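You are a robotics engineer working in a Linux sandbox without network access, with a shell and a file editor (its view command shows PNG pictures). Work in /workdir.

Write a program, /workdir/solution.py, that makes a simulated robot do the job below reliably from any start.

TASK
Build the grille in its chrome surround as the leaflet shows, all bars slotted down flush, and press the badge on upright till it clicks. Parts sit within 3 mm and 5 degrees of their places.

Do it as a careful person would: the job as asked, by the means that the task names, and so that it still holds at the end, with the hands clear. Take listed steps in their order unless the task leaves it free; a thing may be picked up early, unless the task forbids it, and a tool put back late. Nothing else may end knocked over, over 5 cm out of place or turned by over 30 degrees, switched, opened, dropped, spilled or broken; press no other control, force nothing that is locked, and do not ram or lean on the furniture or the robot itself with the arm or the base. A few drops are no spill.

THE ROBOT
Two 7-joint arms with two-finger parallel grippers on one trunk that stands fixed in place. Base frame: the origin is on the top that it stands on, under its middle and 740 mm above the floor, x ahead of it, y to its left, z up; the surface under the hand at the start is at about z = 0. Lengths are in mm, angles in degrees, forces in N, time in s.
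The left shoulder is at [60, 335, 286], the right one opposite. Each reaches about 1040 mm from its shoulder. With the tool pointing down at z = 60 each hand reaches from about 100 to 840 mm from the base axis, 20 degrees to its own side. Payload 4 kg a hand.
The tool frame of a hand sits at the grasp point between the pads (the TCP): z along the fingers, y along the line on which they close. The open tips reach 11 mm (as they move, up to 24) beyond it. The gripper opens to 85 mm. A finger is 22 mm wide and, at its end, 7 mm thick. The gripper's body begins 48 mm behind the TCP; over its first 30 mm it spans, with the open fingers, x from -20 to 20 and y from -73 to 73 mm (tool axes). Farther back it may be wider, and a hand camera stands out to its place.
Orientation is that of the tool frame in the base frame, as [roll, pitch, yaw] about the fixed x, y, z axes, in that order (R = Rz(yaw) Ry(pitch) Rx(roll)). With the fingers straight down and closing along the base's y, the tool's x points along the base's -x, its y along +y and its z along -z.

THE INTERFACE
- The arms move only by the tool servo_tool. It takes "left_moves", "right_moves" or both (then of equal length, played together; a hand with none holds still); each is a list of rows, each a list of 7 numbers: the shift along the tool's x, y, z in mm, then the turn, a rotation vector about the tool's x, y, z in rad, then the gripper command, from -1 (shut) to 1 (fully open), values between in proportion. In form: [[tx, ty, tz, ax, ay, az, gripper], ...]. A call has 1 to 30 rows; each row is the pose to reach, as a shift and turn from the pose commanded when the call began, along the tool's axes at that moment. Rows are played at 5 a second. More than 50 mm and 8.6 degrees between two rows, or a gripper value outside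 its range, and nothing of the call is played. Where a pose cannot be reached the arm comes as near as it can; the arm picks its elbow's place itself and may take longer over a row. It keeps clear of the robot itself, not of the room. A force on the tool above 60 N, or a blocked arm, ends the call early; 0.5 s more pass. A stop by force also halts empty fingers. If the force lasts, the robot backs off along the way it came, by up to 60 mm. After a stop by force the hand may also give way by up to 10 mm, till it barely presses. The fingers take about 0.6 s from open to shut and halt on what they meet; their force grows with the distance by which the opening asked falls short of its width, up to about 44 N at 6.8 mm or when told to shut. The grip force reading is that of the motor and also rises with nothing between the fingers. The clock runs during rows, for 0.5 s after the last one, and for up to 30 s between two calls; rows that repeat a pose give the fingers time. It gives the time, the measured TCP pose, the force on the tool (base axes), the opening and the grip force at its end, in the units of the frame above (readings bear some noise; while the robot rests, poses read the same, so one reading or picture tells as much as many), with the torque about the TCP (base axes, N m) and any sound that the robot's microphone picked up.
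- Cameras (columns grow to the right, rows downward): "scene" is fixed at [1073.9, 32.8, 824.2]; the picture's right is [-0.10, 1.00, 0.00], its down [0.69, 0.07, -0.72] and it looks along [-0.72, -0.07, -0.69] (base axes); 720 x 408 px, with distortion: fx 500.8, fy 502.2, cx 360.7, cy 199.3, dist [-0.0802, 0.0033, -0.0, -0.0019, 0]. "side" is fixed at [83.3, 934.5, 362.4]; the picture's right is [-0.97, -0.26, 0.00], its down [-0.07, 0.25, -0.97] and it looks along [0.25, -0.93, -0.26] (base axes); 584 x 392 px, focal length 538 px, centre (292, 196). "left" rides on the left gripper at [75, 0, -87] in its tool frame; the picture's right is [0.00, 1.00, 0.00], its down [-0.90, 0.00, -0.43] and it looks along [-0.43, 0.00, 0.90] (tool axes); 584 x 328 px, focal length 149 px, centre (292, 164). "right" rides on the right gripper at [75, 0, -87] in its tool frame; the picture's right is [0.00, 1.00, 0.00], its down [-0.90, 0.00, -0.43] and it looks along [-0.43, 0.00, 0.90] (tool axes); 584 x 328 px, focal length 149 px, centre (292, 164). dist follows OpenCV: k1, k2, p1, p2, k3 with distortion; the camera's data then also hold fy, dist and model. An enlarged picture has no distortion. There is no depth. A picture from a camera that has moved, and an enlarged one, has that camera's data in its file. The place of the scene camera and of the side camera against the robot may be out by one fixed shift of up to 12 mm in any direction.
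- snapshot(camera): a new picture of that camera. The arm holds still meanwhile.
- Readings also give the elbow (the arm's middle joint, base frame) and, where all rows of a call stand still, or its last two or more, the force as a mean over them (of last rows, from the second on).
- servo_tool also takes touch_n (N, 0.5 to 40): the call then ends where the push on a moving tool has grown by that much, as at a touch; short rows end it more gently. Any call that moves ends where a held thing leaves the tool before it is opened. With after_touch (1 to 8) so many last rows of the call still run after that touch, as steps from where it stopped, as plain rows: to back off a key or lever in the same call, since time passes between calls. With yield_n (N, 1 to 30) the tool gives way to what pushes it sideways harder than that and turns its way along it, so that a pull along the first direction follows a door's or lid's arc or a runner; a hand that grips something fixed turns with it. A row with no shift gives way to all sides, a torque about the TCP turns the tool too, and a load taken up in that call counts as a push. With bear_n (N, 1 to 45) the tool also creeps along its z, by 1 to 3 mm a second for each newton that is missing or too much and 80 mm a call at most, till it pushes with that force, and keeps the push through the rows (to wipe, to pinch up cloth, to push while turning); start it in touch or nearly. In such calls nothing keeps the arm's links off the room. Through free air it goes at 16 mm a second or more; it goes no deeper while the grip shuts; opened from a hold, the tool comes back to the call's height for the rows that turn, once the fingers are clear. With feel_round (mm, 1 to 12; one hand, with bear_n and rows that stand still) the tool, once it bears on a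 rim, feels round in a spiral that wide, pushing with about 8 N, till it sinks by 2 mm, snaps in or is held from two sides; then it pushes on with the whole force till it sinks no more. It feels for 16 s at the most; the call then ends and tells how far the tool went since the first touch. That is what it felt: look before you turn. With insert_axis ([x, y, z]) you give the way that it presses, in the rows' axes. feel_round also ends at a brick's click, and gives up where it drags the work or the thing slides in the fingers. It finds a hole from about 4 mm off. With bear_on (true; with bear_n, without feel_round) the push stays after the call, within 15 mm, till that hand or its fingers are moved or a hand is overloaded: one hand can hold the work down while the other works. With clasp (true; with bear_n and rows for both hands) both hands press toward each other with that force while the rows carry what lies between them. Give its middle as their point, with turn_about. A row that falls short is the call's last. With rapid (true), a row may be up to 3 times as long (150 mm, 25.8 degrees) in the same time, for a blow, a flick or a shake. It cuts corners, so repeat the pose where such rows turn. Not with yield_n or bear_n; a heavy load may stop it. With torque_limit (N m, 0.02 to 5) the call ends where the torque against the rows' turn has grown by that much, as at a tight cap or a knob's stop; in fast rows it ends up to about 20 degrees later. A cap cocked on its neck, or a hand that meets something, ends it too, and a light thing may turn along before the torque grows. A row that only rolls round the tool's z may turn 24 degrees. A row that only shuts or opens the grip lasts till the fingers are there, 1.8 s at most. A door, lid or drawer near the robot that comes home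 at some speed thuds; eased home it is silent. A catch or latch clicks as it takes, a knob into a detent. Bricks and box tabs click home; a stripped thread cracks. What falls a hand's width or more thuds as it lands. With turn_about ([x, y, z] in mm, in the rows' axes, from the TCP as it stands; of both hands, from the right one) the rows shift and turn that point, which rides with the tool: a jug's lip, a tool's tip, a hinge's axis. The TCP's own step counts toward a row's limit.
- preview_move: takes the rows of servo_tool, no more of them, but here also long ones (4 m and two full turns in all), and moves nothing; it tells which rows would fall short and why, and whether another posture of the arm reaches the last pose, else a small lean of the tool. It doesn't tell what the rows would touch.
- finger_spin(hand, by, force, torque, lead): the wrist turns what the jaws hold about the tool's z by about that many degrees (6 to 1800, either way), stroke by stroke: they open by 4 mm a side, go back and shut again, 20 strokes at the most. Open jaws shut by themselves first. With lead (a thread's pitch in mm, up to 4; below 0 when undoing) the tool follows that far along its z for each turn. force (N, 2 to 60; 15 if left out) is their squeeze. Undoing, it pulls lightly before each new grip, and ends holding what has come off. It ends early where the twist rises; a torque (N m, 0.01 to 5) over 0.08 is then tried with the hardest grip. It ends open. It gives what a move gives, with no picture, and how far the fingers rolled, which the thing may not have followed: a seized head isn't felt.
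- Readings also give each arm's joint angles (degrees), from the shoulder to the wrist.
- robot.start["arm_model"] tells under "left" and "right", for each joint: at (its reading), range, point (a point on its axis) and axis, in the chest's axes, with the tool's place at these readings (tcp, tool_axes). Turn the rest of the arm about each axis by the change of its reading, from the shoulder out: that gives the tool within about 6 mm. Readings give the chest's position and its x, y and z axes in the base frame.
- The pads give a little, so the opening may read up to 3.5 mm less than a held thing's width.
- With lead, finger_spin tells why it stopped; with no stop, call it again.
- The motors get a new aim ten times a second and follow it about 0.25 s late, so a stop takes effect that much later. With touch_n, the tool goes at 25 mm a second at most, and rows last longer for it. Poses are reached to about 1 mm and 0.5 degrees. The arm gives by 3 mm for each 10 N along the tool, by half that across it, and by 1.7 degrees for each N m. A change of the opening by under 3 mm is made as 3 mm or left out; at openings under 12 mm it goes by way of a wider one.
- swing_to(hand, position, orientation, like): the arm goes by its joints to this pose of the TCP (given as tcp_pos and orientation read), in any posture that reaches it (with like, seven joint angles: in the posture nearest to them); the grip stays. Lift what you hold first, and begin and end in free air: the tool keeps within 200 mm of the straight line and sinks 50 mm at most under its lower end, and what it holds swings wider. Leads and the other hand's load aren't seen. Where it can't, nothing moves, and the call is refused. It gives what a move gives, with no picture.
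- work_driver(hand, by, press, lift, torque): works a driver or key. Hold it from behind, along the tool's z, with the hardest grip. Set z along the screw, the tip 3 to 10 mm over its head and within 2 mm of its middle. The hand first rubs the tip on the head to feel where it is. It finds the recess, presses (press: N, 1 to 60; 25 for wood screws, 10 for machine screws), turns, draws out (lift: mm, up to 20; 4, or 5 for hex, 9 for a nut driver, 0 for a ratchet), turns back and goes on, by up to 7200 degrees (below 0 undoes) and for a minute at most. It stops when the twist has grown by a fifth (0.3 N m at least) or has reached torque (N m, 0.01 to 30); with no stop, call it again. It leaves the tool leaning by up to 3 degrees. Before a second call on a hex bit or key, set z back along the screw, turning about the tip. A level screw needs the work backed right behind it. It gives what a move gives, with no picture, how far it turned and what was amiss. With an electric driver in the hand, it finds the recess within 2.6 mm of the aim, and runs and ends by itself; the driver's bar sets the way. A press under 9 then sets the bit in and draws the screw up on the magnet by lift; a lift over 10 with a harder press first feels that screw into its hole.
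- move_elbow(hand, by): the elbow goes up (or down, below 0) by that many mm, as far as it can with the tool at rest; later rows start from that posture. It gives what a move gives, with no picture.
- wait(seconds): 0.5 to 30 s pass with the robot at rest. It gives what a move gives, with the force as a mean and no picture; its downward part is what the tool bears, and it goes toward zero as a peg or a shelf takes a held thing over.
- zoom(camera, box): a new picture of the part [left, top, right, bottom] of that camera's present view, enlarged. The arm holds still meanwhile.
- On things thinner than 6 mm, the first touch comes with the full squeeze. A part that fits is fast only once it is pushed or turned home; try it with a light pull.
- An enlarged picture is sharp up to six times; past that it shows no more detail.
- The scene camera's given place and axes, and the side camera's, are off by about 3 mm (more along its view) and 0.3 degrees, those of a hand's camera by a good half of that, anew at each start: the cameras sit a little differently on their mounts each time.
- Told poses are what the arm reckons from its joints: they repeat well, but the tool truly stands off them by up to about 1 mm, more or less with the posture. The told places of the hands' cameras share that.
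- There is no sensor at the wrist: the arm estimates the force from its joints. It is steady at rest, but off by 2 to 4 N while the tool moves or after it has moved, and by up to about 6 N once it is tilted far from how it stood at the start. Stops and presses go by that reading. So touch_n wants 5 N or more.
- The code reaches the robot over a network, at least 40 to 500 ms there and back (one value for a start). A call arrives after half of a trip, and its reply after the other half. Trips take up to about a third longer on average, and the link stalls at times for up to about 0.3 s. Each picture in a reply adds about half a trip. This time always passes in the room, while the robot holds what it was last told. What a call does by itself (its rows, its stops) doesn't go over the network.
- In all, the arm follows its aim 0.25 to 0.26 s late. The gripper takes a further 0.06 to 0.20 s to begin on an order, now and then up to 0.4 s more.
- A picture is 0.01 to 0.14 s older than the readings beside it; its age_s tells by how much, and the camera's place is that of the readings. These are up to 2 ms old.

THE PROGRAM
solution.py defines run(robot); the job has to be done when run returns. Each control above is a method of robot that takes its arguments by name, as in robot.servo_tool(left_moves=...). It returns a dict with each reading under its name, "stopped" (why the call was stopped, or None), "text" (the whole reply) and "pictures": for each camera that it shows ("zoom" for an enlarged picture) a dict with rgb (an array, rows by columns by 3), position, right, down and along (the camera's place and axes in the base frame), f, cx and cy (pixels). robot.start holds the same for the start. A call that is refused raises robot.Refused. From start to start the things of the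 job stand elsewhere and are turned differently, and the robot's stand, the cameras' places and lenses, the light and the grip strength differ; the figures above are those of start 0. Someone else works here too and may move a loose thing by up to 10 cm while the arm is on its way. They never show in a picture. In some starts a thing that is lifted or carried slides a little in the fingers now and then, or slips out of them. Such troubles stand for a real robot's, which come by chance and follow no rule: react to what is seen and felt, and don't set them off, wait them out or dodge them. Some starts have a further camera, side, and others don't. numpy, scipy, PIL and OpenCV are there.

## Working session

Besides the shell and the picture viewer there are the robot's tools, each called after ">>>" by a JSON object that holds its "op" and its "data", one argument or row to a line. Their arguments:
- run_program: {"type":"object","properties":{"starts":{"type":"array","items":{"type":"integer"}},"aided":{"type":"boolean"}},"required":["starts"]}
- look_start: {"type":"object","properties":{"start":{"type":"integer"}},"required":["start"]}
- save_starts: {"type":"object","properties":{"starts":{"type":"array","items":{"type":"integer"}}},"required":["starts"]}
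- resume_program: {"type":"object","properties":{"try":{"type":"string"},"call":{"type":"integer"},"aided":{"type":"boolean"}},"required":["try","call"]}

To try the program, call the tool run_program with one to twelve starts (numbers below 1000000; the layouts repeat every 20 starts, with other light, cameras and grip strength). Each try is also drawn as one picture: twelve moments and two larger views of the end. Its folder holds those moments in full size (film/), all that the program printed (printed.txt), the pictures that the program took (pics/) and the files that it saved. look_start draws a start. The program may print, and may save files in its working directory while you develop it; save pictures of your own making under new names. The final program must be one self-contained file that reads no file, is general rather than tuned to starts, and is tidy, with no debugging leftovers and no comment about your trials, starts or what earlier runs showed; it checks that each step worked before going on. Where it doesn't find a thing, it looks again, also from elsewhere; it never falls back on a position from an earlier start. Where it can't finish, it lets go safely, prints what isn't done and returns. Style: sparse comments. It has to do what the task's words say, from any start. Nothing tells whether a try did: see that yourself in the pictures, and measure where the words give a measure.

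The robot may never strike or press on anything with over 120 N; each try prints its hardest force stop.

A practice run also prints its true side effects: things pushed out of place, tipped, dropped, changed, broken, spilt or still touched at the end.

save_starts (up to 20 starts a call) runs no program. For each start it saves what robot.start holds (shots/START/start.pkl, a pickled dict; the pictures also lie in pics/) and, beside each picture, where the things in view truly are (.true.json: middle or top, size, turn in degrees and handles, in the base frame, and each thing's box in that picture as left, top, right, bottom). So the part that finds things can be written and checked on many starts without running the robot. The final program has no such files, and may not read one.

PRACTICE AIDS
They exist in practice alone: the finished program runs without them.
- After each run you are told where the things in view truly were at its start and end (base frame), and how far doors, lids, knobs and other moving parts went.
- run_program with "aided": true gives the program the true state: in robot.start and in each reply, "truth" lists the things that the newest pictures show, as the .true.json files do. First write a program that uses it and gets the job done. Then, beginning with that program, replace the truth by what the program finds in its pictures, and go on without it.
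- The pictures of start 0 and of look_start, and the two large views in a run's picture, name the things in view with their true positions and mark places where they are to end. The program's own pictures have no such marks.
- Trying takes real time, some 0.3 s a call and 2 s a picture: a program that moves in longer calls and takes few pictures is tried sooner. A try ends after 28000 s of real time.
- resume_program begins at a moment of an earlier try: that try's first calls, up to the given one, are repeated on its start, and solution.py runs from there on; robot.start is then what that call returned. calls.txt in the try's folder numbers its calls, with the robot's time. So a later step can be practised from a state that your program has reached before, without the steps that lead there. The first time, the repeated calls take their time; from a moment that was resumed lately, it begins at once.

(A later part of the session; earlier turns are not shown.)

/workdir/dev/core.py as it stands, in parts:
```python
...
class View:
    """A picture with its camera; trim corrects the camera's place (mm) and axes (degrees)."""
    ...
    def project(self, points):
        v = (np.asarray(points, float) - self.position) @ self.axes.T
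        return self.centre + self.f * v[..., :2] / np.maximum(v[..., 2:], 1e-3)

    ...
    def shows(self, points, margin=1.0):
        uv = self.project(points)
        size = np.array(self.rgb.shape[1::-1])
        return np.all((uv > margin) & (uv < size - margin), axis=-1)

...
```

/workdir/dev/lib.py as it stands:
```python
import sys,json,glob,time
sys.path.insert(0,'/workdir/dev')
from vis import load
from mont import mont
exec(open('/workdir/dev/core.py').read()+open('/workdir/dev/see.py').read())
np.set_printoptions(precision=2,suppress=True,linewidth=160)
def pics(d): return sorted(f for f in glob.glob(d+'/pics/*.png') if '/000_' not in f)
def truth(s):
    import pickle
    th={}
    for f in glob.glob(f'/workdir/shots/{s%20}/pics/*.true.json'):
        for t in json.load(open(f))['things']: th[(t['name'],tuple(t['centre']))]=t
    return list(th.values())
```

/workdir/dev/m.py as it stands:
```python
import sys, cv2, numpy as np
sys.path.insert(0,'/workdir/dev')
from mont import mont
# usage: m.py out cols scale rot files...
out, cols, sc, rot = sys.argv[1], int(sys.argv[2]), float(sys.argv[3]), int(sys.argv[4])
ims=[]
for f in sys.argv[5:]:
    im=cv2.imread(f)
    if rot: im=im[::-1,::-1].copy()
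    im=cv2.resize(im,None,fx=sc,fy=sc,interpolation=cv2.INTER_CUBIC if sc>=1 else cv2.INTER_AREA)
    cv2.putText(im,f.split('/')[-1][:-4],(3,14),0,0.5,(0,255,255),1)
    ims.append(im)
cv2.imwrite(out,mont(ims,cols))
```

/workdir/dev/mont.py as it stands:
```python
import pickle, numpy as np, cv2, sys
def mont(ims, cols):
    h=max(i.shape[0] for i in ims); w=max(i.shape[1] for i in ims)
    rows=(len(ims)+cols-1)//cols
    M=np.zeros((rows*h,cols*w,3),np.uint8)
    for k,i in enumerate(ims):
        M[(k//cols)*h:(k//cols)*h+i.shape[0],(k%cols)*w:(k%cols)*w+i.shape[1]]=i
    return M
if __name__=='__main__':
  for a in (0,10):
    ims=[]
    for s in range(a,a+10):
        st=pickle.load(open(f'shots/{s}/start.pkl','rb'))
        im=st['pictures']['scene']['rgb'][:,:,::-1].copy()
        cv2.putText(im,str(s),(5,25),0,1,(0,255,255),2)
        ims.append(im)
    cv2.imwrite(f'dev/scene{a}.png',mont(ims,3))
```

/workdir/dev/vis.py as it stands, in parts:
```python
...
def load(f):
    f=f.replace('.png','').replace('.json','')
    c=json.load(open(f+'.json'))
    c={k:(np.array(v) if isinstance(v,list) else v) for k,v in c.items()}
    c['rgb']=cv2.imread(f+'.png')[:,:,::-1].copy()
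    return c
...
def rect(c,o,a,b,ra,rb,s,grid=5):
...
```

>>> {"op": "run_program", "data": {
  "starts": [1,2,3,4,5,6,7,8],
  "aided": true
}}

```text
start 1: the program ran to its end; ended at 639 s after 318 calls; force stops 0; side effects: none; picture: runs/009_start1/film.png
truly, at the start (base frame, mm): long grille bar middle [307.0, -389.0, 20.0], turned 16.0 degrees; long grille bar middle [316.0, -420.0, 20.0], turned 16.0 degrees; long grille bar middle [324.0, -452.0, 20.0], turned 16.0 degrees; long grille bar middle [333.0, -484.0, 20.0], turned 16.0 degrees; grille cross bar middle [237.0, 349.0, 20.0], turned 7.0 degrees; grille cross bar middle [241.0, 316.0, 20.0], turned 7.0 degrees; grille cross bar middle [245.0, 283.0, 20.0], turned 7.0 degrees; grille cross bar middle [249.0, 250.0, 20.0], turned 7.0 degrees; grille cross bar middle [490.0, 329.0, 20.0], turned -27.0 degrees; grille cross bar middle [475.0, 300.0, 20.0], turned -27.0 degrees; grille cross bar middle [460.0, 271.0, 20.0], turned -27.0 degrees; grille cross bar middle [445.0, 241.0, 20.0], turned -27.0 degrees; grille badge middle [409.0, -3.0, 10.0], turned -107.0 degrees; grille leaflet middle [598.0, -28.0, 133.0], turned -90.0 degrees; drilled block middle [455.0, -220.0, 9.0], turned -90.0 degrees; slotted block middle [467.0, 285.0, 9.0], turned -27.0 degrees
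truly, at the end (base frame, mm): long grille bar middle [231.0, -50.0, 28.0], turned 90.0 degrees; long grille bar middle [267.0, -51.0, 28.0], turned 90.0 degrees; long grille bar middle [339.0, -50.0, 28.0], turned 90.0 degrees; long grille bar middle [303.0, -51.0, 28.0], turned 90.0 degrees; grille cross bar middle [285.0, 15.0, 28.0], turned 0.0 degrees; grille cross bar middle [285.0, 103.0, 28.0], turned 0.0 degrees; grille cross bar middle [285.0, -29.0, 28.0], turned 0.0 degrees; grille cross bar middle [285.0, 59.0, 28.0], turned 0.0 degrees; grille cross bar middle [490.0, 329.0, 20.0], turned -27.0 degrees; grille cross bar middle [285.0, -73.0, 28.0], turned 0.0 degrees; grille cross bar middle [285.0, -205.0, 28.0], turned 0.0 degrees; grille cross bar middle [285.0, -117.0, 28.0], turned 0.0 degrees; grille badge middle [409.0, -3.0, 10.0], turned -107.0 degrees; slotted block middle [320.0, -436.0, 9.0], turned 16.0 degrees; slotted block middle [467.0, 285.0, 9.0], turned -27.0 degrees; slotted block middle [243.0, 300.0, 9.0], turned 7.0 degrees

start 2: the program ran to its end; ended at 596 s after 326 calls; force stops 0; side effects: none; picture: runs/009_start2/film.png
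truly, at the start (base frame, mm): long grille bar middle [410.0, -429.0, 20.0], turned -5.0 degrees; long grille bar middle [407.0, -462.0, 20.0], turned -5.0 degrees; long grille bar middle [404.0, -495.0, 20.0], turned -5.0 degrees; long grille bar middle [401.0, -528.0, 20.0], turned -5.0 degrees; grille cross bar middle [185.0, 272.0, 20.0], turned 30.0 degrees; grille cross bar middle [201.0, 244.0, 20.0], turned 30.0 degrees; grille cross bar middle [218.0, 215.0, 20.0], turned 30.0 degrees; grille cross bar middle [235.0, 187.0, 20.0], turned 30.0 degrees; grille cross bar middle [444.0, 302.0, 20.0], turned -34.0 degrees; grille cross bar middle [426.0, 274.0, 20.0], turned -34.0 degrees; grille cross bar middle [408.0, 247.0, 20.0], turned -34.0 degrees; grille cross bar middle [389.0, 220.0, 20.0], turned -34.0 degrees; grille badge middle [469.0, -55.0, 11.0], turned 180.0 degrees; drilled block middle [505.0, -270.0, 9.0], turned -90.0 degrees; slotted block middle [417.0, 261.0, 9.0], turned -34.0 degrees; grille leaflet middle [646.0, -156.0, 133.0], turned -90.0 degrees
truly, at the end (base frame, mm): long grille bar middle [389.0, -100.0, 28.0], turned 90.0 degrees; long grille bar middle [353.0, -100.0, 28.0], turned 90.0 degrees; long grille bar middle [281.0, -100.0, 28.0], turned 90.0 degrees; long grille bar middle [317.0, -100.0, 28.0], turned 90.0 degrees; grille cross bar middle [335.0, -34.0, 28.0], turned 0.0 degrees; grille cross bar middle [335.0, 54.0, 28.0], turned 0.0 degrees; grille cross bar middle [335.0, -78.0, 28.0], turned 0.0 degrees; grille cross bar middle [335.0, 10.0, 28.0], turned 0.0 degrees; grille cross bar middle [335.0, -210.0, 28.0], turned 0.0 degrees; grille cross bar middle [335.0, -122.0, 28.0], turned 0.0 degrees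; grille cross bar middle [408.0, 247.0, 20.0], turned -34.0 degrees; grille cross bar middle [335.0, -166.0, 28.0], turned 0.0 degrees; grille badge middle [469.0, -55.0, 11.0], turned 180.0 degrees; slotted block middle [405.0, -479.0, 9.0], turned -5.0 degrees; slotted block middle [417.0, 261.0, 9.0], turned -34.0 degrees; drilled block middle [505.0, -270.0, 9.0], turned -90.0 degrees

start 3: the program ran to its end; ended at 510 s after 308 calls; force stops 0; side effects: none; picture: runs/009_start3/film.png
truly, at the start (base frame, mm): long grille bar middle [532.0, -434.0, 20.0], turned 10.0 degrees; long grille bar middle [538.0, -466.0, 20.0], turned 10.0 degrees; long grille bar middle [544.0, -499.0, 20.0], turned 10.0 degrees; long grille bar middle [550.0, -531.0, 20.0], turned 10.0 degrees; grille cross bar middle [223.0, 222.0, 20.0], turned -6.0 degrees; grille cross bar middle [220.0, 189.0, 20.0], turned -6.0 degrees; grille cross bar middle [216.0, 156.0, 20.0], turned -6.0 degrees; grille cross bar middle [213.0, 123.0, 20.0], turned -6.0 degrees; grille cross bar middle [370.0, 289.0, 20.0], turned 0.0 degrees; grille cross bar middle [369.0, 256.0, 20.0], turned 0.0 degrees; grille cross bar middle [369.0, 223.0, 20.0], turned 0.0 degrees; grille cross bar middle [369.0, 190.0, 20.0], turned 0.0 degrees; grille badge middle [464.0, -279.0, 10.0], turned 114.0 degrees; grille leaflet middle [647.0, -136.0, 133.0], turned -91.0 degrees; slotted block middle [541.0, -482.0, 9.0], turned 10.0 degrees; drilled block middle [505.0, -320.0, 9.0], turned -90.0 degrees
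truly, at the end (base frame, mm): long grille bar middle [281.0, -151.0, 28.0], turned 90.0 degrees; long grille bar middle [317.0, -151.0, 28.0], turned 90.0 degrees; long grille bar middle [389.0, -151.0, 28.0], turned 90.0 degrees; long grille bar middle [353.0, -151.0, 28.0], turned 90.0 degrees; grille cross bar middle [267.0, 98.0, 10.0], turned 29.0 degrees; grille cross bar middle [335.0, 3.0, 28.0], turned 0.0 degrees; grille cross bar middle [335.0, -129.0, 28.0], turned 0.0 degrees; grille cross bar middle [213.0, 123.0, 20.0], turned -5.0 degrees; grille cross bar middle [336.0, -261.0, 28.0], turned 0.0 degrees; grille cross bar middle [335.0, -173.0, 28.0], turned 0.0 degrees; grille cross bar middle [335.0, -305.0, 28.0], turned 0.0 degrees; grille cross bar middle [335.0, -217.0, 28.0], turned 0.0 degrees; grille badge middle [464.0, -279.0, 10.0], turned 114.0 degrees; slotted block middle [541.0, -484.0, 9.0], turned 10.0 degrees; drilled block middle [505.0, -320.0, 9.0], turned -90.0 degrees; slotted block middle [369.0, 239.0, 9.0], turned 0.0 degrees

start 4: the program crashed; ended at 646 s after 301 calls; force stops 0; side effects: grille cross7 is still touched; picture: runs/009_start4/film.png
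truly, at the start (base frame, mm): long grille bar middle [368.0, -329.0, 20.0], turned 22.0 degrees; long grille bar middle [380.0, -360.0, 20.0], turned 22.0 degrees; long grille bar middle [392.0, -390.0, 20.0], turned 22.0 degrees; long grille bar middle [405.0, -421.0, 20.0], turned 22.0 degrees; grille cross bar middle [227.0, 392.0, 20.0], turned 27.0 degrees; grille cross bar middle [242.0, 363.0, 20.0], turned 27.0 degrees; grille cross bar middle [257.0, 334.0, 20.0], turned 27.0 degrees; grille cross bar middle [272.0, 304.0, 20.0], turned 27.0 degrees; grille cross bar middle [505.0, 407.0, 20.0], turned -29.0 degrees; grille cross bar middle [489.0, 378.0, 20.0], turned -29.0 degrees; grille cross bar middle [472.0, 349.0, 20.0], turned -29.0 degrees; grille cross bar middle [456.0, 321.0, 20.0], turned -29.0 degrees; grille badge middle [474.0, -114.0, 10.0], turned 48.0 degrees; drilled block middle [506.0, -134.0, 9.0], turned -96.0 degrees; grille leaflet middle [655.0, -19.0, 133.0], turned -88.0 degrees; slotted block middle [386.0, -375.0, 9.0], turned 22.0 degrees
truly, at the end (base frame, mm): long grille bar middle [281.0, 0.0, 28.0], turned 90.0 degrees; long grille bar middle [317.0, 1.0, 28.0], turned 90.0 degrees; long grille bar middle [389.0, 0.0, 28.0], turned 90.0 degrees; long grille bar middle [353.0, 1.0, 28.0], turned 90.0 degrees; grille cross bar middle [335.0, 66.0, 28.0], turned 0.0 degrees; grille cross bar middle [335.0, 155.0, 28.0], turned 0.0 degrees; grille cross bar middle [335.0, 22.0, 28.0], turned 0.0 degrees; grille cross bar middle [335.0, 110.0, 28.0], turned 0.0 degrees; grille cross bar middle [335.0, -110.0, 28.0], turned 0.0 degrees; grille cross bar middle [335.0, -22.0, 28.0], turned 0.0 degrees; grille cross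 bar middle [390.0, 43.0, 68.0], turned -11.0 degrees; grille cross bar middle [335.0, -66.0, 28.0], turned 0.0 degrees; grille badge middle [474.0, -114.0, 10.0], turned 48.0 degrees; drilled block middle [506.0, -134.0, 9.0], turned -96.0 degrees; grille leaflet middle [655.0, -19.0, 133.0], turned -88.0 degrees; slotted block middle [482.0, 366.0, 9.0], turned -29.0 degrees
Traceback (most recent call last):
  File "solution.py", line 793, in run
    _run(_L[0])
    ~~~~^^^^^^^
  File "solution.py", line 743, in run
    Job(robot).run()
    ~~~~~~~~~~~~~~^^
  File "solution.py", line 730, in run
    self.fit_bar(place)
    ~~~~~~~~~~~~^^^^^^^
  File "solution.py", line 709, in fit_bar
    self.go(arm, p + 33 * Z, yaw, hold.pitch, step=5)
    ~~~~~~~^^^^^^^^^^^^^^^^^^^^^^^^^^^^^^^^^^^^^^^^^^
  File "solution.py", line 539, in go
    stopped = arm.move(p, yaw, pitch, step)
  File "solution.py", line 159, in move
    stopped = self.play([(p0 + t * (p - p0),
  File "solution.py", line 130, in play
    self.read(self.robot.servo_tool(**{self.name + "_moves": np.array(rows).tolist()}, **options))
              ~~~~~~~~~~~~~~~~~~~~~^^^^^^^^^^^^^^^^^^^^^^^^^^^^^^^^^^^^^^^^^^^^^^^^^^^^^^^^^^^^^^
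  File "solution.py", line 756, in call
    r = fn(**kw); s.n += 1
Refused: row 1 steps farther than a row can; nothing moved

start 5: the program ran to its end; ended at 540 s after 318 calls; force stops 0; side effects: none; picture: runs/009_start5/film.png
truly, at the start (base frame, mm): long grille bar middle [532.0, -221.0, 20.0], turned 1.0 degrees; long grille bar middle [532.0, -254.0, 20.0], turned 1.0 degrees; long grille bar middle [533.0, -286.0, 20.0], turned 1.0 degrees; long grille bar middle [534.0, -319.0, 20.0], turned 1.0 degrees; grille cross bar middle [283.0, 469.0, 20.0], turned 24.0 degrees; grille cross bar middle [297.0, 439.0, 20.0], turned 24.0 degrees; grille cross bar middle [310.0, 408.0, 20.0], turned 24.0 degrees; grille cross bar middle [323.0, 378.0, 20.0], turned 24.0 degrees; grille cross bar middle [507.0, 463.0, 20.0], turned -8.0 degrees; grille cross bar middle [502.0, 430.0, 20.0], turned -8.0 degrees; grille cross bar middle [497.0, 397.0, 20.0], turned -8.0 degrees; grille cross bar middle [493.0, 365.0, 20.0], turned -8.0 degrees; grille badge middle [492.0, -35.0, 11.0], turned 22.0 degrees; drilled block middle [505.0, -120.0, 9.0], turned -90.0 degrees; slotted block middle [500.0, 414.0, 9.0], turned -8.0 degrees; slotted block middle [533.0, -270.0, 9.0], turned 1.0 degrees
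truly, at the end (base frame, mm): long grille bar middle [281.0, 50.0, 28.0], turned 90.0 degrees; long grille bar middle [317.0, 49.0, 28.0], turned 90.0 degrees; long grille bar middle [389.0, 50.0, 28.0], turned 90.0 degrees; long grille bar middle [353.0, 49.0, 28.0], turned 90.0 degrees; grille cross bar middle [335.0, 115.0, 28.0], turned 0.0 degrees; grille cross bar middle [336.0, 204.0, 28.0], turned 0.0 degrees; grille cross bar middle [335.0, 72.0, 28.0], turned 0.0 degrees; grille cross bar middle [326.0, 302.0, 2.0], turned 9.0 degrees; grille cross bar middle [507.0, 463.0, 20.0], turned -8.0 degrees; grille cross bar middle [335.0, 27.0, 28.0], turned 0.0 degrees; grille cross bar middle [335.0, -105.0, 28.0], turned 0.0 degrees; grille cross bar middle [493.0, 365.0, 20.0], turned -8.0 degrees; grille badge middle [492.0, -35.0, 11.0], turned 22.0 degrees; slotted block middle [303.0, 423.0, 9.0], turned 24.0 degrees; slotted block middle [500.0, 414.0, 9.0], turned -8.0 degrees; slotted block middle [533.0, -270.0, 9.0], turned 1.0 degrees

start 6: the program ran to its end; ended at 580 s after 315 calls; force stops 0; side effects: none; picture: runs/009_start6/film.png
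truly, at the start (base frame, mm): long grille bar middle [297.0, -389.0, 20.0], turned 12.0 degrees; long grille bar middle [304.0, -422.0, 20.0], turned 12.0 degrees; long grille bar middle [311.0, -454.0, 20.0], turned 12.0 degrees; long grille bar middle [318.0, -486.0, 20.0], turned 12.0 degrees; grille cross bar middle [233.0, 350.0, 20.0], turned 24.0 degrees; grille cross bar middle [247.0, 319.0, 20.0], turned 24.0 degrees; grille cross bar middle [260.0, 289.0, 20.0], turned 24.0 degrees; grille cross bar middle [274.0, 259.0, 20.0], turned 24.0 degrees; grille cross bar middle [459.0, 354.0, 20.0], turned -15.0 degrees; grille cross bar middle [450.0, 322.0, 20.0], turned -15.0 degrees; grille cross bar middle [442.0, 291.0, 20.0], turned -15.0 degrees; grille cross bar middle [434.0, 259.0, 20.0], turned -15.0 degrees; grille badge middle [459.0, -109.0, 10.0], turned 40.0 degrees; drilled block middle [505.0, -220.0, 9.0], turned -90.0 degrees; slotted block middle [446.0, 307.0, 9.0], turned -15.0 degrees; grille leaflet middle [653.0, -110.0, 133.0], turned -89.0 degrees
truly, at the end (base frame, mm): long grille bar middle [281.0, -50.0, 28.0], turned 90.0 degrees; long grille bar middle [317.0, -51.0, 28.0], turned 90.0 degrees; long grille bar middle [389.0, -50.0, 28.0], turned 90.0 degrees; long grille bar middle [353.0, -50.0, 28.0], turned 90.0 degrees; grille cross bar middle [335.0, 16.0, 28.0], turned 0.0 degrees; grille cross bar middle [336.0, 104.0, 28.0], turned 0.0 degrees; grille cross bar middle [335.0, -28.0, 28.0], turned 0.0 degrees; grille cross bar middle [335.0, 60.0, 28.0], turned 0.0 degrees; grille cross bar middle [459.0, 354.0, 20.0], turned -15.0 degrees; grille cross bar middle [335.0, -72.0, 28.0], turned 0.0 degrees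; grille cross bar middle [336.0, -205.0, 28.0], turned 0.0 degrees; grille cross bar middle [336.0, -116.0, 28.0], turned 0.0 degrees; grille badge middle [459.0, -109.0, 10.0], turned 40.0 degrees; slotted block middle [307.0, -437.0, 9.0], turned 12.0 degrees; slotted block middle [446.0, 306.0, 9.0], turned -15.0 degrees; slotted block middle [253.0, 304.0, 9.0], turned 24.0 degrees

start 7: the program ran to its end; ended at 674 s after 325 calls; force stops 0; side effects: none; picture: runs/009_start7/film.png
truly, at the start (base frame, mm): long grille bar middle [420.0, -358.0, 20.0], turned 6.0 degrees; long grille bar middle [424.0, -391.0, 20.0], turned 6.0 degrees; long grille bar middle [427.0, -424.0, 20.0], turned 6.0 degrees; long grille bar middle [431.0, -457.0, 20.0], turned 6.0 degrees; grille cross bar middle [275.0, 275.0, 20.0], turned 16.0 degrees; grille cross bar middle [284.0, 243.0, 20.0], turned 16.0 degrees; grille cross bar middle [293.0, 211.0, 20.0], turned 16.0 degrees; grille cross bar middle [302.0, 180.0, 20.0], turned 16.0 degrees; grille cross bar middle [510.0, 302.0, 20.0], turned 24.0 degrees; grille cross bar middle [524.0, 271.0, 20.0], turned 24.0 degrees; grille cross bar middle [538.0, 241.0, 20.0], turned 24.0 degrees; grille cross bar middle [551.0, 211.0, 20.0], turned 24.0 degrees; grille badge middle [510.0, 42.0, 11.0], turned 77.0 degrees; drilled block middle [505.0, -270.0, 9.0], turned -90.0 degrees; grille leaflet middle [657.0, -112.0, 133.0], turned -89.0 degrees; slotted block middle [425.0, -407.0, 9.0], turned 6.0 degrees
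truly, at the end (base frame, mm): long grille bar middle [281.0, -100.0, 28.0], turned 90.0 degrees; long grille bar middle [317.0, -101.0, 28.0], turned 90.0 degrees; long grille bar middle [389.0, -100.0, 28.0], turned 90.0 degrees; long grille bar middle [353.0, -101.0, 28.0], turned 90.0 degrees; grille cross bar middle [335.0, -34.0, 28.0], turned 0.0 degrees; grille cross bar middle [335.0, 54.0, 28.0], turned 0.0 degrees; grille cross bar middle [335.0, -78.0, 28.0], turned 0.0 degrees; grille cross bar middle [335.0, 10.0, 28.0], turned 0.0 degrees; grille cross bar middle [510.0, 302.0, 20.0], turned 24.0 degrees; grille cross bar middle [335.0, -122.0, 28.0], turned 0.0 degrees; grille cross bar middle [335.0, -255.0, 28.0], turned 0.0 degrees; grille cross bar middle [551.0, 211.0, 20.0], turned 24.0 degrees; grille badge middle [510.0, 42.0, 11.0], turned 77.0 degrees; slotted block middle [425.0, -407.0, 9.0], turned 6.0 degrees; drilled block middle [505.0, -270.0, 9.0], turned -90.0 degrees; slotted block middle [531.0, 256.0, 9.0], turned 24.0 degrees

start 8: the program ran to its end; ended at 517 s after 303 calls; force stops 0; side effects: none; picture: runs/009_start8/film.png
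truly, at the start (base frame, mm): long grille bar middle [469.0, -383.0, 20.0], turned 20.0 degrees; long grille bar middle [480.0, -414.0, 20.0], turned 20.0 degrees; long grille bar middle [491.0, -446.0, 20.0], turned 20.0 degrees; long grille bar middle [502.0, -477.0, 20.0], turned 20.0 degrees; grille cross bar middle [309.0, 268.0, 20.0], turned -10.0 degrees; grille cross bar middle [303.0, 236.0, 20.0], turned -10.0 degrees; grille cross bar middle [298.0, 203.0, 20.0], turned -10.0 degrees; grille cross bar middle [292.0, 171.0, 20.0], turned -10.0 degrees; grille cross bar middle [510.0, 260.0, 20.0], turned -8.0 degrees; grille cross bar middle [506.0, 228.0, 20.0], turned -8.0 degrees; grille cross bar middle [501.0, 195.0, 20.0], turned -8.0 degrees; grille cross bar middle [496.0, 162.0, 20.0], turned -8.0 degrees; grille badge middle [509.0, -176.0, 11.0], turned 82.0 degrees; slotted block middle [486.0, -430.0, 9.0], turned 20.0 degrees; drilled block middle [505.0, -270.0, 9.0], turned -90.0 degrees; grille leaflet middle [655.0, -90.0, 133.0], turned -90.0 degrees
truly, at the end (base frame, mm): long grille bar middle [281.0, -100.0, 28.0], turned 90.0 degrees; long grille bar middle [317.0, -100.0, 28.0], turned 90.0 degrees; long grille bar middle [389.0, -100.0, 28.0], turned 90.0 degrees; long grille bar middle [353.0, -100.0, 28.0], turned 90.0 degrees; grille cross bar middle [336.0, -34.0, 28.0], turned 0.0 degrees; grille cross bar middle [336.0, 54.0, 28.0], turned 0.0 degrees; grille cross bar middle [336.0, -78.0, 28.0], turned 0.0 degrees; grille cross bar middle [335.0, 10.0, 28.0], turned 0.0 degrees; grille cross bar middle [336.0, -210.0, 28.0], turned 0.0 degrees; grille cross bar middle [336.0, -122.0, 28.0], turned 0.0 degrees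; grille cross bar middle [501.0, 197.0, 20.0], turned -8.0 degrees; grille cross bar middle [336.0, -166.0, 28.0], turned 0.0 degrees; grille badge middle [509.0, -176.0, 11.0], turned 82.0 degrees; slotted block middle [486.0, -429.0, 9.0], turned 19.0 degrees; drilled block middle [505.0, -270.0, 9.0], turned -90.0 degrees; slotted block middle [301.0, 221.0, 9.0], turned -10.0 degrees
```

```bash
cd /workdir; for s in 1 2 3 4 5 6 7 8; do echo "== $s"; grep -E "TROUBLE|LIES|cal |None$" runs/009_start$s/notes.txt | grep -v "at grasp" | cut -c1-200; grep hover runs/009_start$s/notes.txt | sed -E "s/.*array\(\[(.*)\]\), ([0-9]+)\)/\1 t\2/" | tr -s ' ' | tr '\n' '|'; echo; grep -E "^#[0-9]+      " runs/009_start$s/notes.txt | awk -F'[][]' '{split($2,a," "); printf "%s ", a[3]}'; echo; done
```

```text
== 1
#26 cal right 10 [-1.77  1.84 -1.37 -0.14  0.09 -0.06] [285.05 -49.65   0.  ] -0.05 0.29
#48 cal left 10 [ 0.89 -0.8  -3.38 -0.05  0.17 -0.06] [284.4 -50.3   0. ] -0.09 0.45
#249 bar (131, 0, -110, 0) right 0 None
#257 bar (131, 0, -110, 0) right 0 None
#265 bar (131, 0, -110, 0) right 0 None
#270 TROUBLE (131, 0, -110, 0) no 131 mm bar could be picked up [ 550.  -400.4  324.8] 14.8
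#273   LIES []
0.02, 0.65, 0.9 t0| 0.52, 0.4 , -0. t0|-1.03, -0.3 , -0.2 t0|-0.05, -0.45, 0.4 t0|-0.38, -0.06, -0.32 t0|-1.37, -0.05, 0.8 t0|-0.78, -0.31, -0.66 t0|-0.35, -0.82, 0.7 t0|-0.34, -0.41, 0.06 t0|-0.19, 0.05, 0.06 t0|-0.75, -0.3 , 0.4 t0|
-0.2 0.4 0.2 -0.1 0.02 -0.3 0.45 0.1 -0.07 -0.25 -0.1 
== 2
#32 cal right 10 [ 0.48  2.83 -3.64 -0.02  0.01  0.05] [ 334.34 -100.67    0.  ] -0.09 1.05
#54 cal left 10 [-1.96 -0.5  -2.13  0.03  0.02 -0.05] [335.   -99.86   0.  ] -0.03 0.27
#300 bar (99, 0, -154, 0) right 0 None
#308 bar (99, 0, -154, 0) right 0 None
#316 bar (99, 0, -154, 0) right 0 None
#321 TROUBLE (99, 0, -154, 0) no 99 mm bar could be picked up [ 550.6 -449.2  325. ] 14.8
#324   LIES [(157.0, [335.0, -78.0, 28.0], 0.0, 1), (131.0, [335.0, 10.0, 28.0], 0.0, 1), (131.0, [335.0, -210.0, 28.0], 0.0, 1), (157.0, [335.0, -122.0, 28.0], 0.0, 1), (149.0, [335.0, -166.0, 28.0],
-1.65, -0.08, -0.5 t0|-0.95, 0.3 , -0.2 t0|-1.3 , -0.35, -0.4 t0|-0.77, -0.33, -0. t0|0.07, 0.07, 0.65 t0|-0.17, -0.07, -0.5 t0|-1.6 , -0.56, -0.2 t0|-0.22, 0.55, 0.2 t0|-0.34, -0.03, -0.14 t0| 1.07, 0.15, -0.4 t0| 0.45, -0.7 , -0. t0|
0.5 0.3 0.3 0.2 -0.07 0.5 0.2 -0.2 0.13 0.3 -0.1 
== 3
#26 cal right 10 [ 0.44  0.84 -1.99 -0.08 -0.1  -0.03] [ 334.95 -150.99    0.  ] -0.13 0.35
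#48 cal left 10 [ 0.98  1.59  4.34 -0.13 -0.12 -0.06] [ 334.57 -150.75    0.  ] -0.07 0.28
#198 TROUBLE (149, 0, 66, 0) the left hand met something on its way (stopped in row 12 (left hand): the held thing left [304.8   5.3  89.9] 0.0
#201   LIES [(149.0, [267.0, 98.0, 10.0], 29.0, 81)]
#223 bar (131, 0, 110, 0) left 0 None
#231 bar (131, 0, 110, 0) left 0 None
#239 bar (131, 0, 110, 0) left 0 None
#244 TROUBLE (131, 0, 110, 0) no 131 mm bar could be picked up [549.8 199.3 324.9] 15.0
#247   LIES [(149.0, [267.0, 98.0, 10.0], 29.0, 81)]
-1.47, 0.24, -0.4 t0|-1.37, -0.06, -0.9 t0|-1.5 , 0.37, 0.4 t0|-0.93, 0.4 , 0.1 t0|-1.03, -0.53, -0.03 t0|-0.45, -0.4 , 0.6 t0|-0.23, -0.57, -2.6 t0|-1.7 , -0.88, -0.4 t0|-0.64, -0.73, -2.13 t0|-0.5 , -0.45, 0.4 t0|
0.5 0.4 -0.5 0. -0.17 -0.5 2.7 0.1 2.13 0.3 
== 4
#28 cal right 10 [ 0.28  0.43 -4.   -0.07 -0.    0.03] [335.09   0.31   0.  ] 0.02 0.68
#50 cal left 10 [ 1.43  2.58 -1.5   0.08  0.04  0.16] [335.09   0.08   0.  ] -0.04 0.16
0.1 , 0.53, 0.3 t0| 1.33, -0. , -0.4 t0| 0.03, 0.05, -0.2 t0|0.4 , 0.05, 0.2 t0|-0.02, -0.59, 0.29 t0|-1.05, -0.5 , 0.3 t0|0.01, 0.27, 0.26 t0| 0.43, 0.03, -0. t0|-0.51, 0.11, -0.94 t0| 0.77, -0.28, 0.5 t0|-0.15, -0.07, 0.28 t0|
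0.1 1.2 0.4 -0.1 0.02 0.4 -0.35 0.1 0.53 0.4 -0.38 
== 5
#26 cal right 10 [ 0.1   0.71  2.39  0.07 -0.01  0.06] [335.31  50.02   0.  ] -0.03 0.21
#48 cal left 10 [ 1.95  2.99 -1.32  0.15 -0.04  0.  ] [335.35  49.84   0.  ] -0.06 0.22
#209 bar (149, 0, -66, 0) right 0 None
#217 bar (149, 0, -66, 0) right 0 None
#225 bar (149, 0, -66, 0) right 0 None
#230 TROUBLE (149, 0, -66, 0) no 149 mm bar could be picked up [ 550.  -299.8  325.3] 15.0
#233   LIES []
#248 TROUBLE (131, 0, 110, 0) the left hand met something on its way (stopped in row 8 (left hand): the held thing left  [331.1 231.4  85.8] 0.0
#251   LIES [(131.0, [326.0, 302.0, 2.0], 9.0, 90)]
#253 bar (131, 0, -110, 0) left 0 None
#261 bar (131, 0, -110, 0) left 0 None
#269 bar (131, 0, -110, 0) left 0 None
#274 TROUBLE (131, 0, -110, 0) no 131 mm bar could be picked up [549.7 400.7 324.4] 22.1
#277   LIES [(131.0, [326.0, 302.0, 2.0], 9.0, 90)]
-0.3 , -0.45, 0.6 t0|-0.65, -0.3 , -0.1 t0|-0.6 , -0.93, -1.4 t0|-1.05, -0.35, -0. t0|0.07, 0.13, 0.5 t0| 0.37, -0.05, 0.5 t0|0.58, 0.57, 0.3 t1| 0.52, -0.67, 0.9 t0|1.53, 0.18, 0.1 t0|
-0.2 -0.2 1.2 -0.1 -0.3 -0.3 0.1 -0.3 0.5 
== 6
#26 cal right 10 [-0.35  1.61 -3.06 -0.11 -0.27 -0.12] [334.31 -49.88   0.  ] 0.05 0.36
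#48 cal left 10 [-1.11  1.77  0.25  0.03 -0.06  0.02] [334.91 -49.58   0.  ] 0.04 0.27
#247 bar (131, 0, -110, 0) right 0 None
#255 bar (131, 0, -110, 0) right 0 None
#263 bar (131, 0, -110, 0) right 0 None
#268 TROUBLE (131, 0, -110, 0) no 131 mm bar could be picked up [ 550.5 -398.9  325.4] 14.8
#271   LIES [(149.0, [336.0, -116.0, 28.0], 0.0, 2)]
-0.62, 0.53, 0.2 t0| 0.1 , -0.03, -0. t0|0.34, 0.66, 0.38 t0|-1.15, 0.21, -1.1 t0|-0.45, 0.73, -0.04 t0|-0.55, 0.37, -0. t1| 0.38, -0.03, 0.35 t0|-0.37, 0.75, -0.2 t0| 0.68, 0.14, -0.1 t0|-0.25, 0.62, 0.07 t0|-0.7 , 0.63, 0.4 t0|
-0.5 0.1 0.13 0.6 0.32 -0.1 -0.35 0. 0.3 0.05 0.1 
== 7
#26 cal right 10 [-1.73  1.41 -0.22 -0.09  0.17 -0.1 ] [335.47 -99.15   0.  ] 0.04 0.26
#48 cal left 10 [-0.54 -1.26 -0.83  0.02 -0.06  0.08] [335.07 -99.95   0.  ] -0.06 0.53
#208 bar (149, 0, -66, 0) right 0 None
#216 bar (149, 0, -66, 0) right 0 None
#224 bar (149, 0, -66, 0) right 0 None
#229 TROUBLE (149, 0, -66, 0) no 149 mm bar could be picked up [ 550.1 -449.3  324.4] 14.9
#232   LIES [(157.0, [335.0, -122.0, 28.0], 0.0, 3)]
#259 bar (131, 0, -110, 0) right 0 None
#268 bar (131, 0, -110, 0) left 0 None
#276 bar (131, 0, -110, 0) left 0 None
#281 TROUBLE (131, 0, -110, 0) no 131 mm bar could be picked up [550.5 249.9 325.4] 14.9
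#284   LIES [(157.0, [335.0, -122.0, 28.0], 0.0, 1)]
 0.33, 0.6 , -0.3 t0| 0.98, 0.69, -0.1 t0|1.07, 0.45, 0.7 t0| 1. , -0.12, 0.5 t0| 0.47, -0.2 , 0.4 t0| 0.07, -0.17, -0.7 t0|-0.72, -0.36, 0.49 t0|-0.04, -0.75, -0.2 t0|1.11, 0.2 , 0.27 t0| 0.06, -0.77, -0.7 t0|
0.1 -0.6 -0.2 0.1 0.1 0.5 -0.2 0.2 0.03 0.2 
== 8
#26 cal right 10 [-1.18  2.11 -3.06  0.04 -0.16  0.  ] [335.35 -99.29   0.  ] 0.04 0.18
#48 cal left 10 [ 0.71  2.24 -3.22 -0.1   0.3   0.17] [336.13 -98.94   0.  ] 0.1 0.26
#298 TROUBLE (99, 0, -154, 0) the left hand met something on its way (stopped in row 9 (left hand): the held thing left  [501.4 199.1  86.9] 0.0
#301   LIES []
 0.3, -0.3, -0.1 t0|-0.03, -0.55, 0.1 t0| 0.2, -0. , 0.3 t0| 0.67, -0.06, 0.2 t0|0.93, 0.92, 0.4 t0| 0.68, 0.43, -0.9 t0|0.68, 0.85, 0.8 t0| 0.83, 0.18, -0. t0| 1.2 , 0.72, -0.4 t0|0.48, 0.2 , 0.8 t0| 0.28, 1.28, -0. t0|
0.2 -0.1 0.1 0.2 -0.7 0.9 -0.6 -0.1 0.2 -0.6 0.1 
```

```bash
cd /workdir; ls -ld --time-style=full-iso runs/009_start* | awk '{print $7,$9}'; tail -8 runs/009_start4/log.txt | cut -c1-420; grep -h "survey right" runs/009_start[12567]/notes.txt | awk 'NR%4==1' | cut -c1-220; grep -h leaflet runs/009_start[12567]/notes.txt; python3 - <<'E'
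import pickle
s=pickle.load(open('/workdir/shots/0/start.pkl','rb'))
for k in ('left','right'):
    print({a:b for a,b in s['arm_model'][k].items()})
E
python3 dev/m.py dev/a.png 3 0.9 1 runs/009_start3/pics/201_zoom.png runs/009_start5/pics/251_zoom.png runs/009_start3/pics/223_zoom.png runs/009_start5/pics/253_zoom.png runs/009_start7/pics/268_zoom.png runs/009_start7/pics/208_zoom.png; ls runs/009_start5/pics | tr '\n' ' ' | cut -c1-300
```

```text
03:53:04.832388322 runs/009_start1
03:52:37.448387321 runs/009_start2
03:50:31.348382712 runs/009_start3
03:53:30.972389277 runs/009_start4
03:51:01.372383809 runs/009_start5
03:51:43.080385334 runs/009_start6
03:53:22.568388970 runs/009_start7
03:50:13.808382071 runs/009_start8
    T cross [335.0, 110.0, 28.0] L131 y0 t1; cross [335.0, -110.0, 28.0] L131 y0 t1; cross [335.0, -22.0, 28.0] L157 y0 t1; badge [474.0, -114.0, 10.0] L35 y48 t39
295 servo 634.5 l p[473.9, 351.2, 37.9] o[180.0, 0.1, -29.6] F[-1.0, -0.4, -0.1] w21.9 g0.0 j[131, -79, 92, 114, 80, 84, -34] {'touch_n': 10}  
296 servo 636.4 l p[473.9, 351.2, 38.2] o[180.0, 0.1, -29.6] F[-1.2, -0.6, -0.1] w2.7 g36.9 j[131, -79, 92, 114, 80, 84, -34]   
297 zoom left
    T cross [335.0, 110.0, 28.0] L131 y0 t1; cross [335.0, -110.0, 28.0] L131 y0 t1; cross [335.0, -22.0, 28.0] L157 y0 t1; badge [474.0, -114.0, 10.0] L35 y48 t39
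298 servo 640.0 l p[473.0, 351.2, 86.0] o[180.0, 0.1, -29.6] F[0.2, -2.0, -0.9] w2.7 g36.9 j[130, -74, 87, 112, 74, 87, -33]   
299 servo 644.1 l p[389.6, 44.1, 86.3] o[-180.0, -0.2, -11.4] F[-0.1, -0.5, -0.2] w2.7 g37.1 j[176, -69, 94, 108, 71, 80, -89]   
300 servo 645.3 l p[390.0, 43.3, 86.1] o[-180.0, -0.2, -11.4] F[-0.2, -0.3, -0.2] w2.7 g36.9 j[176, -69, 94, 108, 71, 80, -89]   
#31 survey right [(386, 388, [315.0, -420.0]), (286, 289, [324.0, -452.0]), (286, 288, [306.0, -388.0]), (131, 117, [503.0, -169.0]), (386, 388, [333.0, -484.0])]
#37 survey right [(99, 95, [555.0, -159.0]), (386, 386, [400.0, -529.0]), (386, 388, [406.0, -463.0]), (286, 289, [404.0, -496.0]), (286, 287, [409.0, -430.0])]
#31 survey right [(286, 288, [532.0, -287.0]), (286, 287, [531.0, -220.0]), (149, 149, [556.0, -80.0]), (386, 389, [532.0, -320.0]), (386, 388, [532.0, -254.0])]
#31 survey right [(386, 389, [317.0, -486.0]), (386, 389, [303.0, -421.0]), (286, 289, [310.0, -454.0]), (286, 289, [297.0, -389.0]), (131, 125, [565.0, -244.0])]
#31 survey right [(149, 144, [570.0, -257.0]), (386, 388, [424.0, -391.0]), (386, 388, [431.0, -456.0]), (286, 288, [420.0, -358.0]), (286, 288, [427.0, -423.0])]
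#264 survey right [(149, 145, [570.0, -258.0])]
#10 leaflet (array([505.6, -29.6,   0. ]), -0.0)
#16 leaflet (array([ 551.2, -156.6,    0. ]), -0.0)
#10 leaflet (array([559.1,  60.8,   0. ]), -2.1210963966614536)
#10 leaflet (array([ 561.6, -119.9,    0. ]), 2.1113306255760196)
#10 leaflet (array([ 563.4, -114.5,    0. ]), 0.8031592518102518)
{'at': [-3.47, 20.75, -42.88, 85.01, 14.19, 79.7, 139.9], 'range': [[-175.0, 175.0], [-126.0, 126.0], [-175.0, 175.0], [2.0, 145.0], [-175.0, 175.0], [-117.0, 117.0], [-175.0, 175.0]], 'point': [[60.0, 330.0, -128.3], [59.7, 335.4, 0.0], [133.7, 346.2, 196.8], [204.3, 345.9, 395.0], [357.6, 208.9, 359.6], [437.2, 141.7, 340.8], [437.3, 141.4, 173.3]], 'axis': [[0.0, 0.0, -1.0], [-0.0606, 0.9982, 0.0], [0.3537, 0.0215, 0.9351], [0.5908, 0.77, -0.2411], [0.7532, -0.6334, -0.1774], [0.6437, 0.7653, 0.0001], [0.0012, -0.0009, -1.0]], 'slides': [False, False, False, False, False, False, False], 'tcp': [437.5, 141.3, 31.3], 'tool_axes': [[-1.0, -0.0006, -0.0012], [-0.0006, 1.0, -0.0009], [0.0012, -0.0009, -1.0]]}
{'at': [-10.98, 20.97, -46.34, 97.02, 16.1, 68.93, 140.71], 'range': [[-175.0, 175.0], [-126.0, 126.0], [-175.0, 175.0], [2.0, 145.0], [-175.0, 175.0], [-117.0, 117.0], [-175.0, 175.0]], 'point': [[60.0, -330.0, -128.3], [59.0, -335.3, 0.0], [131.7, -355.9, 196.5], [202.2, -365.1, 394.6], [349.3, -236.7, 321.3], [425.7, -173.9, 283.3], [425.6, -173.7, 115.8]], 'axis': [[0.0, 0.0, 1.0], [0.1904, 0.9817, 0.0], [-0.3514, 0.0682, -0.9337], [-0.5316, 0.8064, 0.2589], [-0.722, -0.5913, 0.3593], [-0.6336, 0.7737, 0.0002], [0.0, -0.0003, 1.0]], 'slides': [False, False, False, False, False, False, False], 'tcp': [425.6, -173.7, -26.2], 'tool_axes': [[-1.0, -0.0004, 0.0], [-0.0004, 1.0, 0.0003], [0.0, 0.0003, -1.0]]}
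000_left.json 000_left.png 000_right.json 000_right.png 000_scene.json 000_scene.png 000_side.json 000_side.png 011_zoom.json 011_zoom.png 013_zoom.json 013_zoom.png 017_zoom.json 017_zoom.png 018_zoom.json 018_zoom.png 019_zoom.json 019_zoom.png 020_zoom.json 020_zoom.png 023_zoom.json 023_zoom.png[ WARN:0@0.020] global loadsave.cpp:275 findDecoder imread_('runs/009_start3/pics/201_zoom.png'): can't open/read file: check file path/integrity
Traceback (most recent call last):
  File "/workdir/dev/m.py", line 9, in <module>
    if rot: im=im[::-1,::-1].copy()
               ~~^^^^^^^^^^^
TypeError: 'NoneType' object is not subscriptable
```

```bash
cd /workdir; nproc; cat > dev/pic.py <<'E'
import sys,glob,re
def pic(run,n):
    "picture file of logged call n"
    calls=[int(l.split()[0]) for l in open(f'/workdir/runs/{run}/log.txt') if re.match(r'\d+ (zoom|snapshot)',l)]
    files=sorted((f for f in glob.glob(f'/workdir/runs/{run}/pics/*.png') if '/000_' not in f),key=lambda f:int(f.split('/')[-1].split('_')[0]))
    return files[calls.index(n)] if len(files)==len(calls) else (len(files),len(calls))
if __name__=='__main__':
    for a in sys.argv[1:]:
        r,n=a.split(':'); print(pic(r,int(n)))
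E
python3 dev/pic.py 009_start3:201 009_start5:251; ls runs/009_start3/pics/*.png | wc -l; grep -c zoom runs/009_start3/log.txt; ls runs/009_start3/pics/*.png | xargs -n1 basename | tr '\n' ' ' | sed 's/_zoom.png//g'; grep zoom runs/009_start3/log.txt | cut -d' ' -f1 | tr '\n' ' '; echo; head -30 runs/009_start3/calls.txt | cut -c1-100; grep -E "^[0-9]+ servo [0-9.]+ l" runs/009_start4/log.txt | awk 'NR%9==1' | grep -o "p\[[^]]*\]\|j\[[^]]*\]" | paste - -
```

```text
2
/workdir/runs/009_start3/pics/236_zoom.png
/workdir/runs/009_start5/pics/291_zoom.png
98
94
000_left.png 000_right.png 000_scene.png 000_side.png 011 013 017 018 019 020 023 024 026 027 031 032 036 038 044 045 046 047 049 050 053 054 058 059 063 066 071 072 078 082 088 095 098 099 105 109 115 121 124 125 131 134 140 146 149 150 156 159 165 171 177 182 185 190 196 199 204 208 212 218 222 228 231 236 238 244 247 251 257 260 263 265 269 272 274 277 281 283 286 288 293 296 301 306 309 315 318 322 328 331 336 339 343 349 8 10 13 14 15 16 18 19 21 22 25 26 29 31 35 36 37 38 40 41 43 44 47 48 51 53 57 58 63 66 71 76 79 80 85 88 93 98 101 102 107 110 115 120 123 124 129 132 137 142 147 152 155 159 164 167 172 175 179 184 188 193 196 201 203 208 211 215 220 223 226 228 231 234 236 239 242 244 247 249 254 257 261 266 269 274 277 281 286 289 294 297 301 306 
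1 1.6 s servo_tool
2 3.1 s servo_tool
3 6.5 s servo_tool
4 9.8 s servo_tool
5 13.2 s servo_tool
6 16.6 s servo_tool
7 20.3 s servo_tool
8 20.4 s zoom
9 23.5 s servo_tool
10 23.6 s zoom
11 26.0 s servo_tool
12 28.2 s servo_tool
13 28.2 s zoom
14 28.3 s zoom
15 28.4 s zoom
16 28.5 s zoom
17 32.5 s servo_tool
18 32.6 s zoom
19 32.7 s zoom
20 35.9 s servo_tool
21 35.9 s zoom
22 36.0 s zoom
23 39.2 s servo_tool
24 41.2 s servo_tool
25 41.3 s zoom
26 41.4 s zoom
27 44.2 s servo_tool
28 48.0 s servo_tool
29 48.0 s zoom
30 51.1 s servo_tool
p[426.7, 171.3, 354.8]	j[-4, 15, -36, 83, 9, 84, 148]
p[335.2, -113.9, 325.1]	j[32, 39, -56, 62, 32, 93, 10]
p[260.9, 335.3, 65.7]	j[-36, 30, -37, 138, 24, 30, -48]
p[338.7, 21.9, 114.9]	j[15, 42, -42, 98, 21, 58, -64]
p[488.6, 378.4, 85.7]	j[-36, 43, -46, 106, 40, 49, -1]
p[187.3, 372.9, 200.1]	j[-11, -18, 6, 142, 2, 56, -12]
p[339.9, 66.2, 82.1]	j[33, 36, -4, 105, -8, 51, -31]
p[457.2, 321.8, 82.8]	j[1, 30, 0, 114, 0, 35, 28]
p[335.5, -66.3, 46.1]	j[61, 42, 10, 98, -10, 40, -47]
p[274.4, 305.0, 42.1]	j[22, 30, 28, 142, -42, 26, 17]
p[465.4, 430.0, 200.2]	j[11, 23, 34, 102, -15, 60, 59]
p[334.8, -110.3, 78.5]	j[80, 47, 38, 90, -33, 55, -31]
p[201.8, 343.2, 325.2]	j[82, -41, 32, 121, 20, 95, -82]
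p[339.2, 153.8, 76.3]	j[160, -61, 102, 118, 55, 68, -85]
p[473.1, 350.6, 62.4]	j[131, -77, 89, 113, 77, 86, -34]
```

```bash
cd /workdir; python3 dev/m.py dev/a.png 3 0.9 1 $(python3 dev/pic.py 009_start3:201 009_start5:251 009_start3:223 009_start5:253 009_start7:268 009_start8:301); sed -n '/#25[0-9]/p;/#26[0-9]/p' runs/009_start5/notes.txt | cut -c1-200;  sed -n '/#26[0-9]/p;/#27[0-9]/p' runs/009_start7/notes.txt | cut -c1-200;  sed -n '/#22[0-9]/p' runs/009_start3/notes.txt | cut -c1-200
```

```text
#251   LIES [(131.0, [326.0, 302.0, 2.0], 9.0, 90)]
#253 bar (131, 0, -110, 0) left 0 None
#258 survey left [(149, 150, [492.0, 365.0]), (131, 135, [567.0, 212.0]), (131, 132, [506.0, 463.0]), (99, 103, [499.0, 397.0]), (99, 101, [297.0, 439.0])]
#261 bar (131, 0, -110, 0) left 0 None
#266 survey left [(149, 151, [493.0, 365.0]), (131, 135, [567.0, 213.0]), (131, 132, [507.0, 463.0]), (99, 103, [499.0, 397.0]), (99, 99, [297.0, 439.0])]
#269 bar (131, 0, -110, 0) left 0 None
#264 survey right [(149, 145, [570.0, -258.0])]
#268 bar (131, 0, -110, 0) left 0 None
#273 survey left [(149, 150, [551.0, 211.0]), (131, 132, [510.0, 302.0]), (131, 130, [565.0, 38.0]), (99, 102, [285.0, 244.0]), (99, 101, [538.0, 242.0])]
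#276 bar (131, 0, -110, 0) left 0 None
#220   result ([334.0, -217.0, 28.0], 0.0, 0, 149.0)
#223 bar (131, 0, 110, 0) left 0 None
#228 survey left [(131, 132, [369.0, 289.0]), (131, 124, [207.0, 122.0]), (99, 105, [220.0, 188.0]), (99, 100, [369.0, 222.0])]
```

View /workdir/dev/a.png

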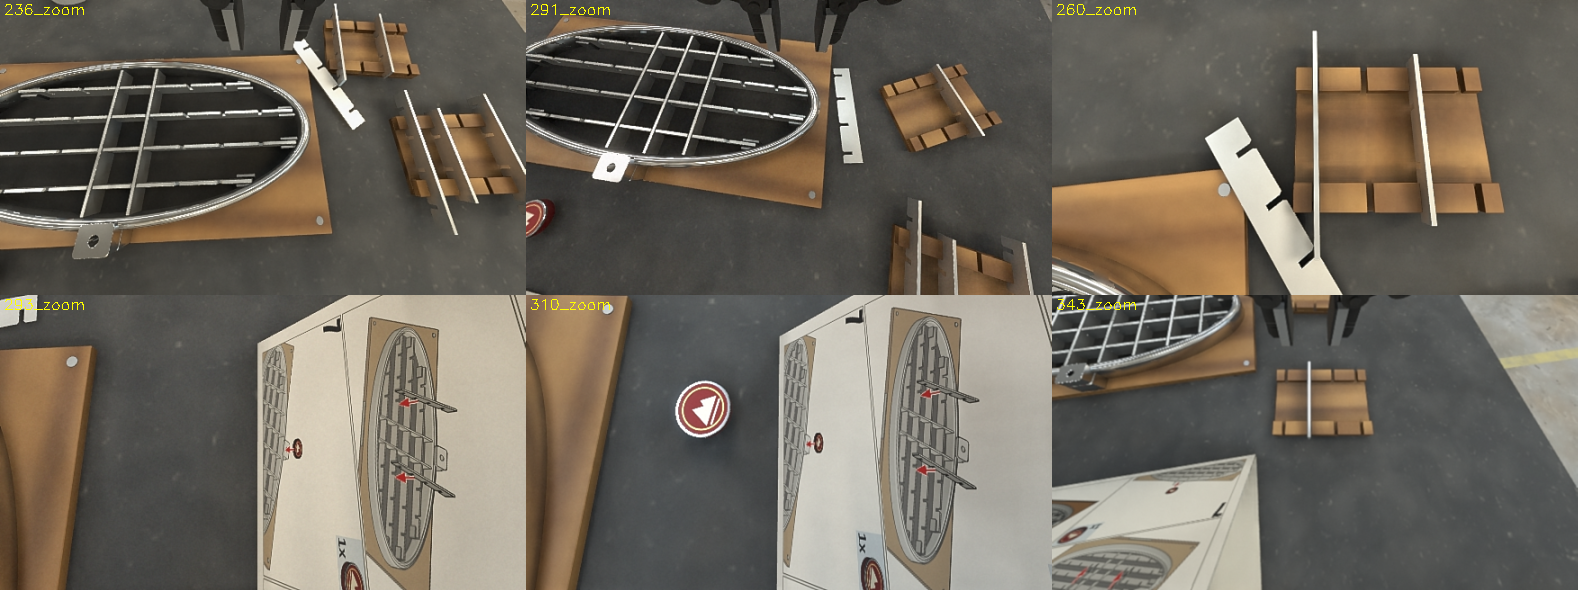

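```bash
cd /workdir/dev; cat > t9.py <<'E'
from lib import *
from vis import rect
ims=[]
for f in pics('/workdir/runs/003_start0')+pics('/workdir/runs/004_start0'):
    c=load(f); 
    if 'cx' not in c or 'zoom' not in f: continue
    v=View(c); P=np.array([497,109,21.])
    d=np.linalg.norm(P-v.position)
    if v.shows(P,30) and v.f/d>2.2:
        print(f[-25:],v.position,round(v.f/d,1))
        im=v.rgb[:,:,::-1]; u,w=v.project(P); r=32*v.f/d
        M=np.array([[200/r,0,200-200/r*u],[0,200/r,200-200/r*w]])
        ims.append(cv2.warpAffine(im,M,(400,400),flags=cv2.INTER_CUBIC))
for r,n,P in (('009_start7',268,[510,42,21.]),):
    from pic import pic
    c=load(pic(r,n)); ims.append(rect(c,P,X,-Y,(-25,25),(-25,25),8))
cv2.imwrite('a.png',mont(ims[:8],4))
E
python3 t9.py
```

```text
_start0/pics/043_zoom.png [349.4 109.8 126.7] 4.1
_start0/pics/043_zoom.png [478.  -47.2 139. ] 4.5
```

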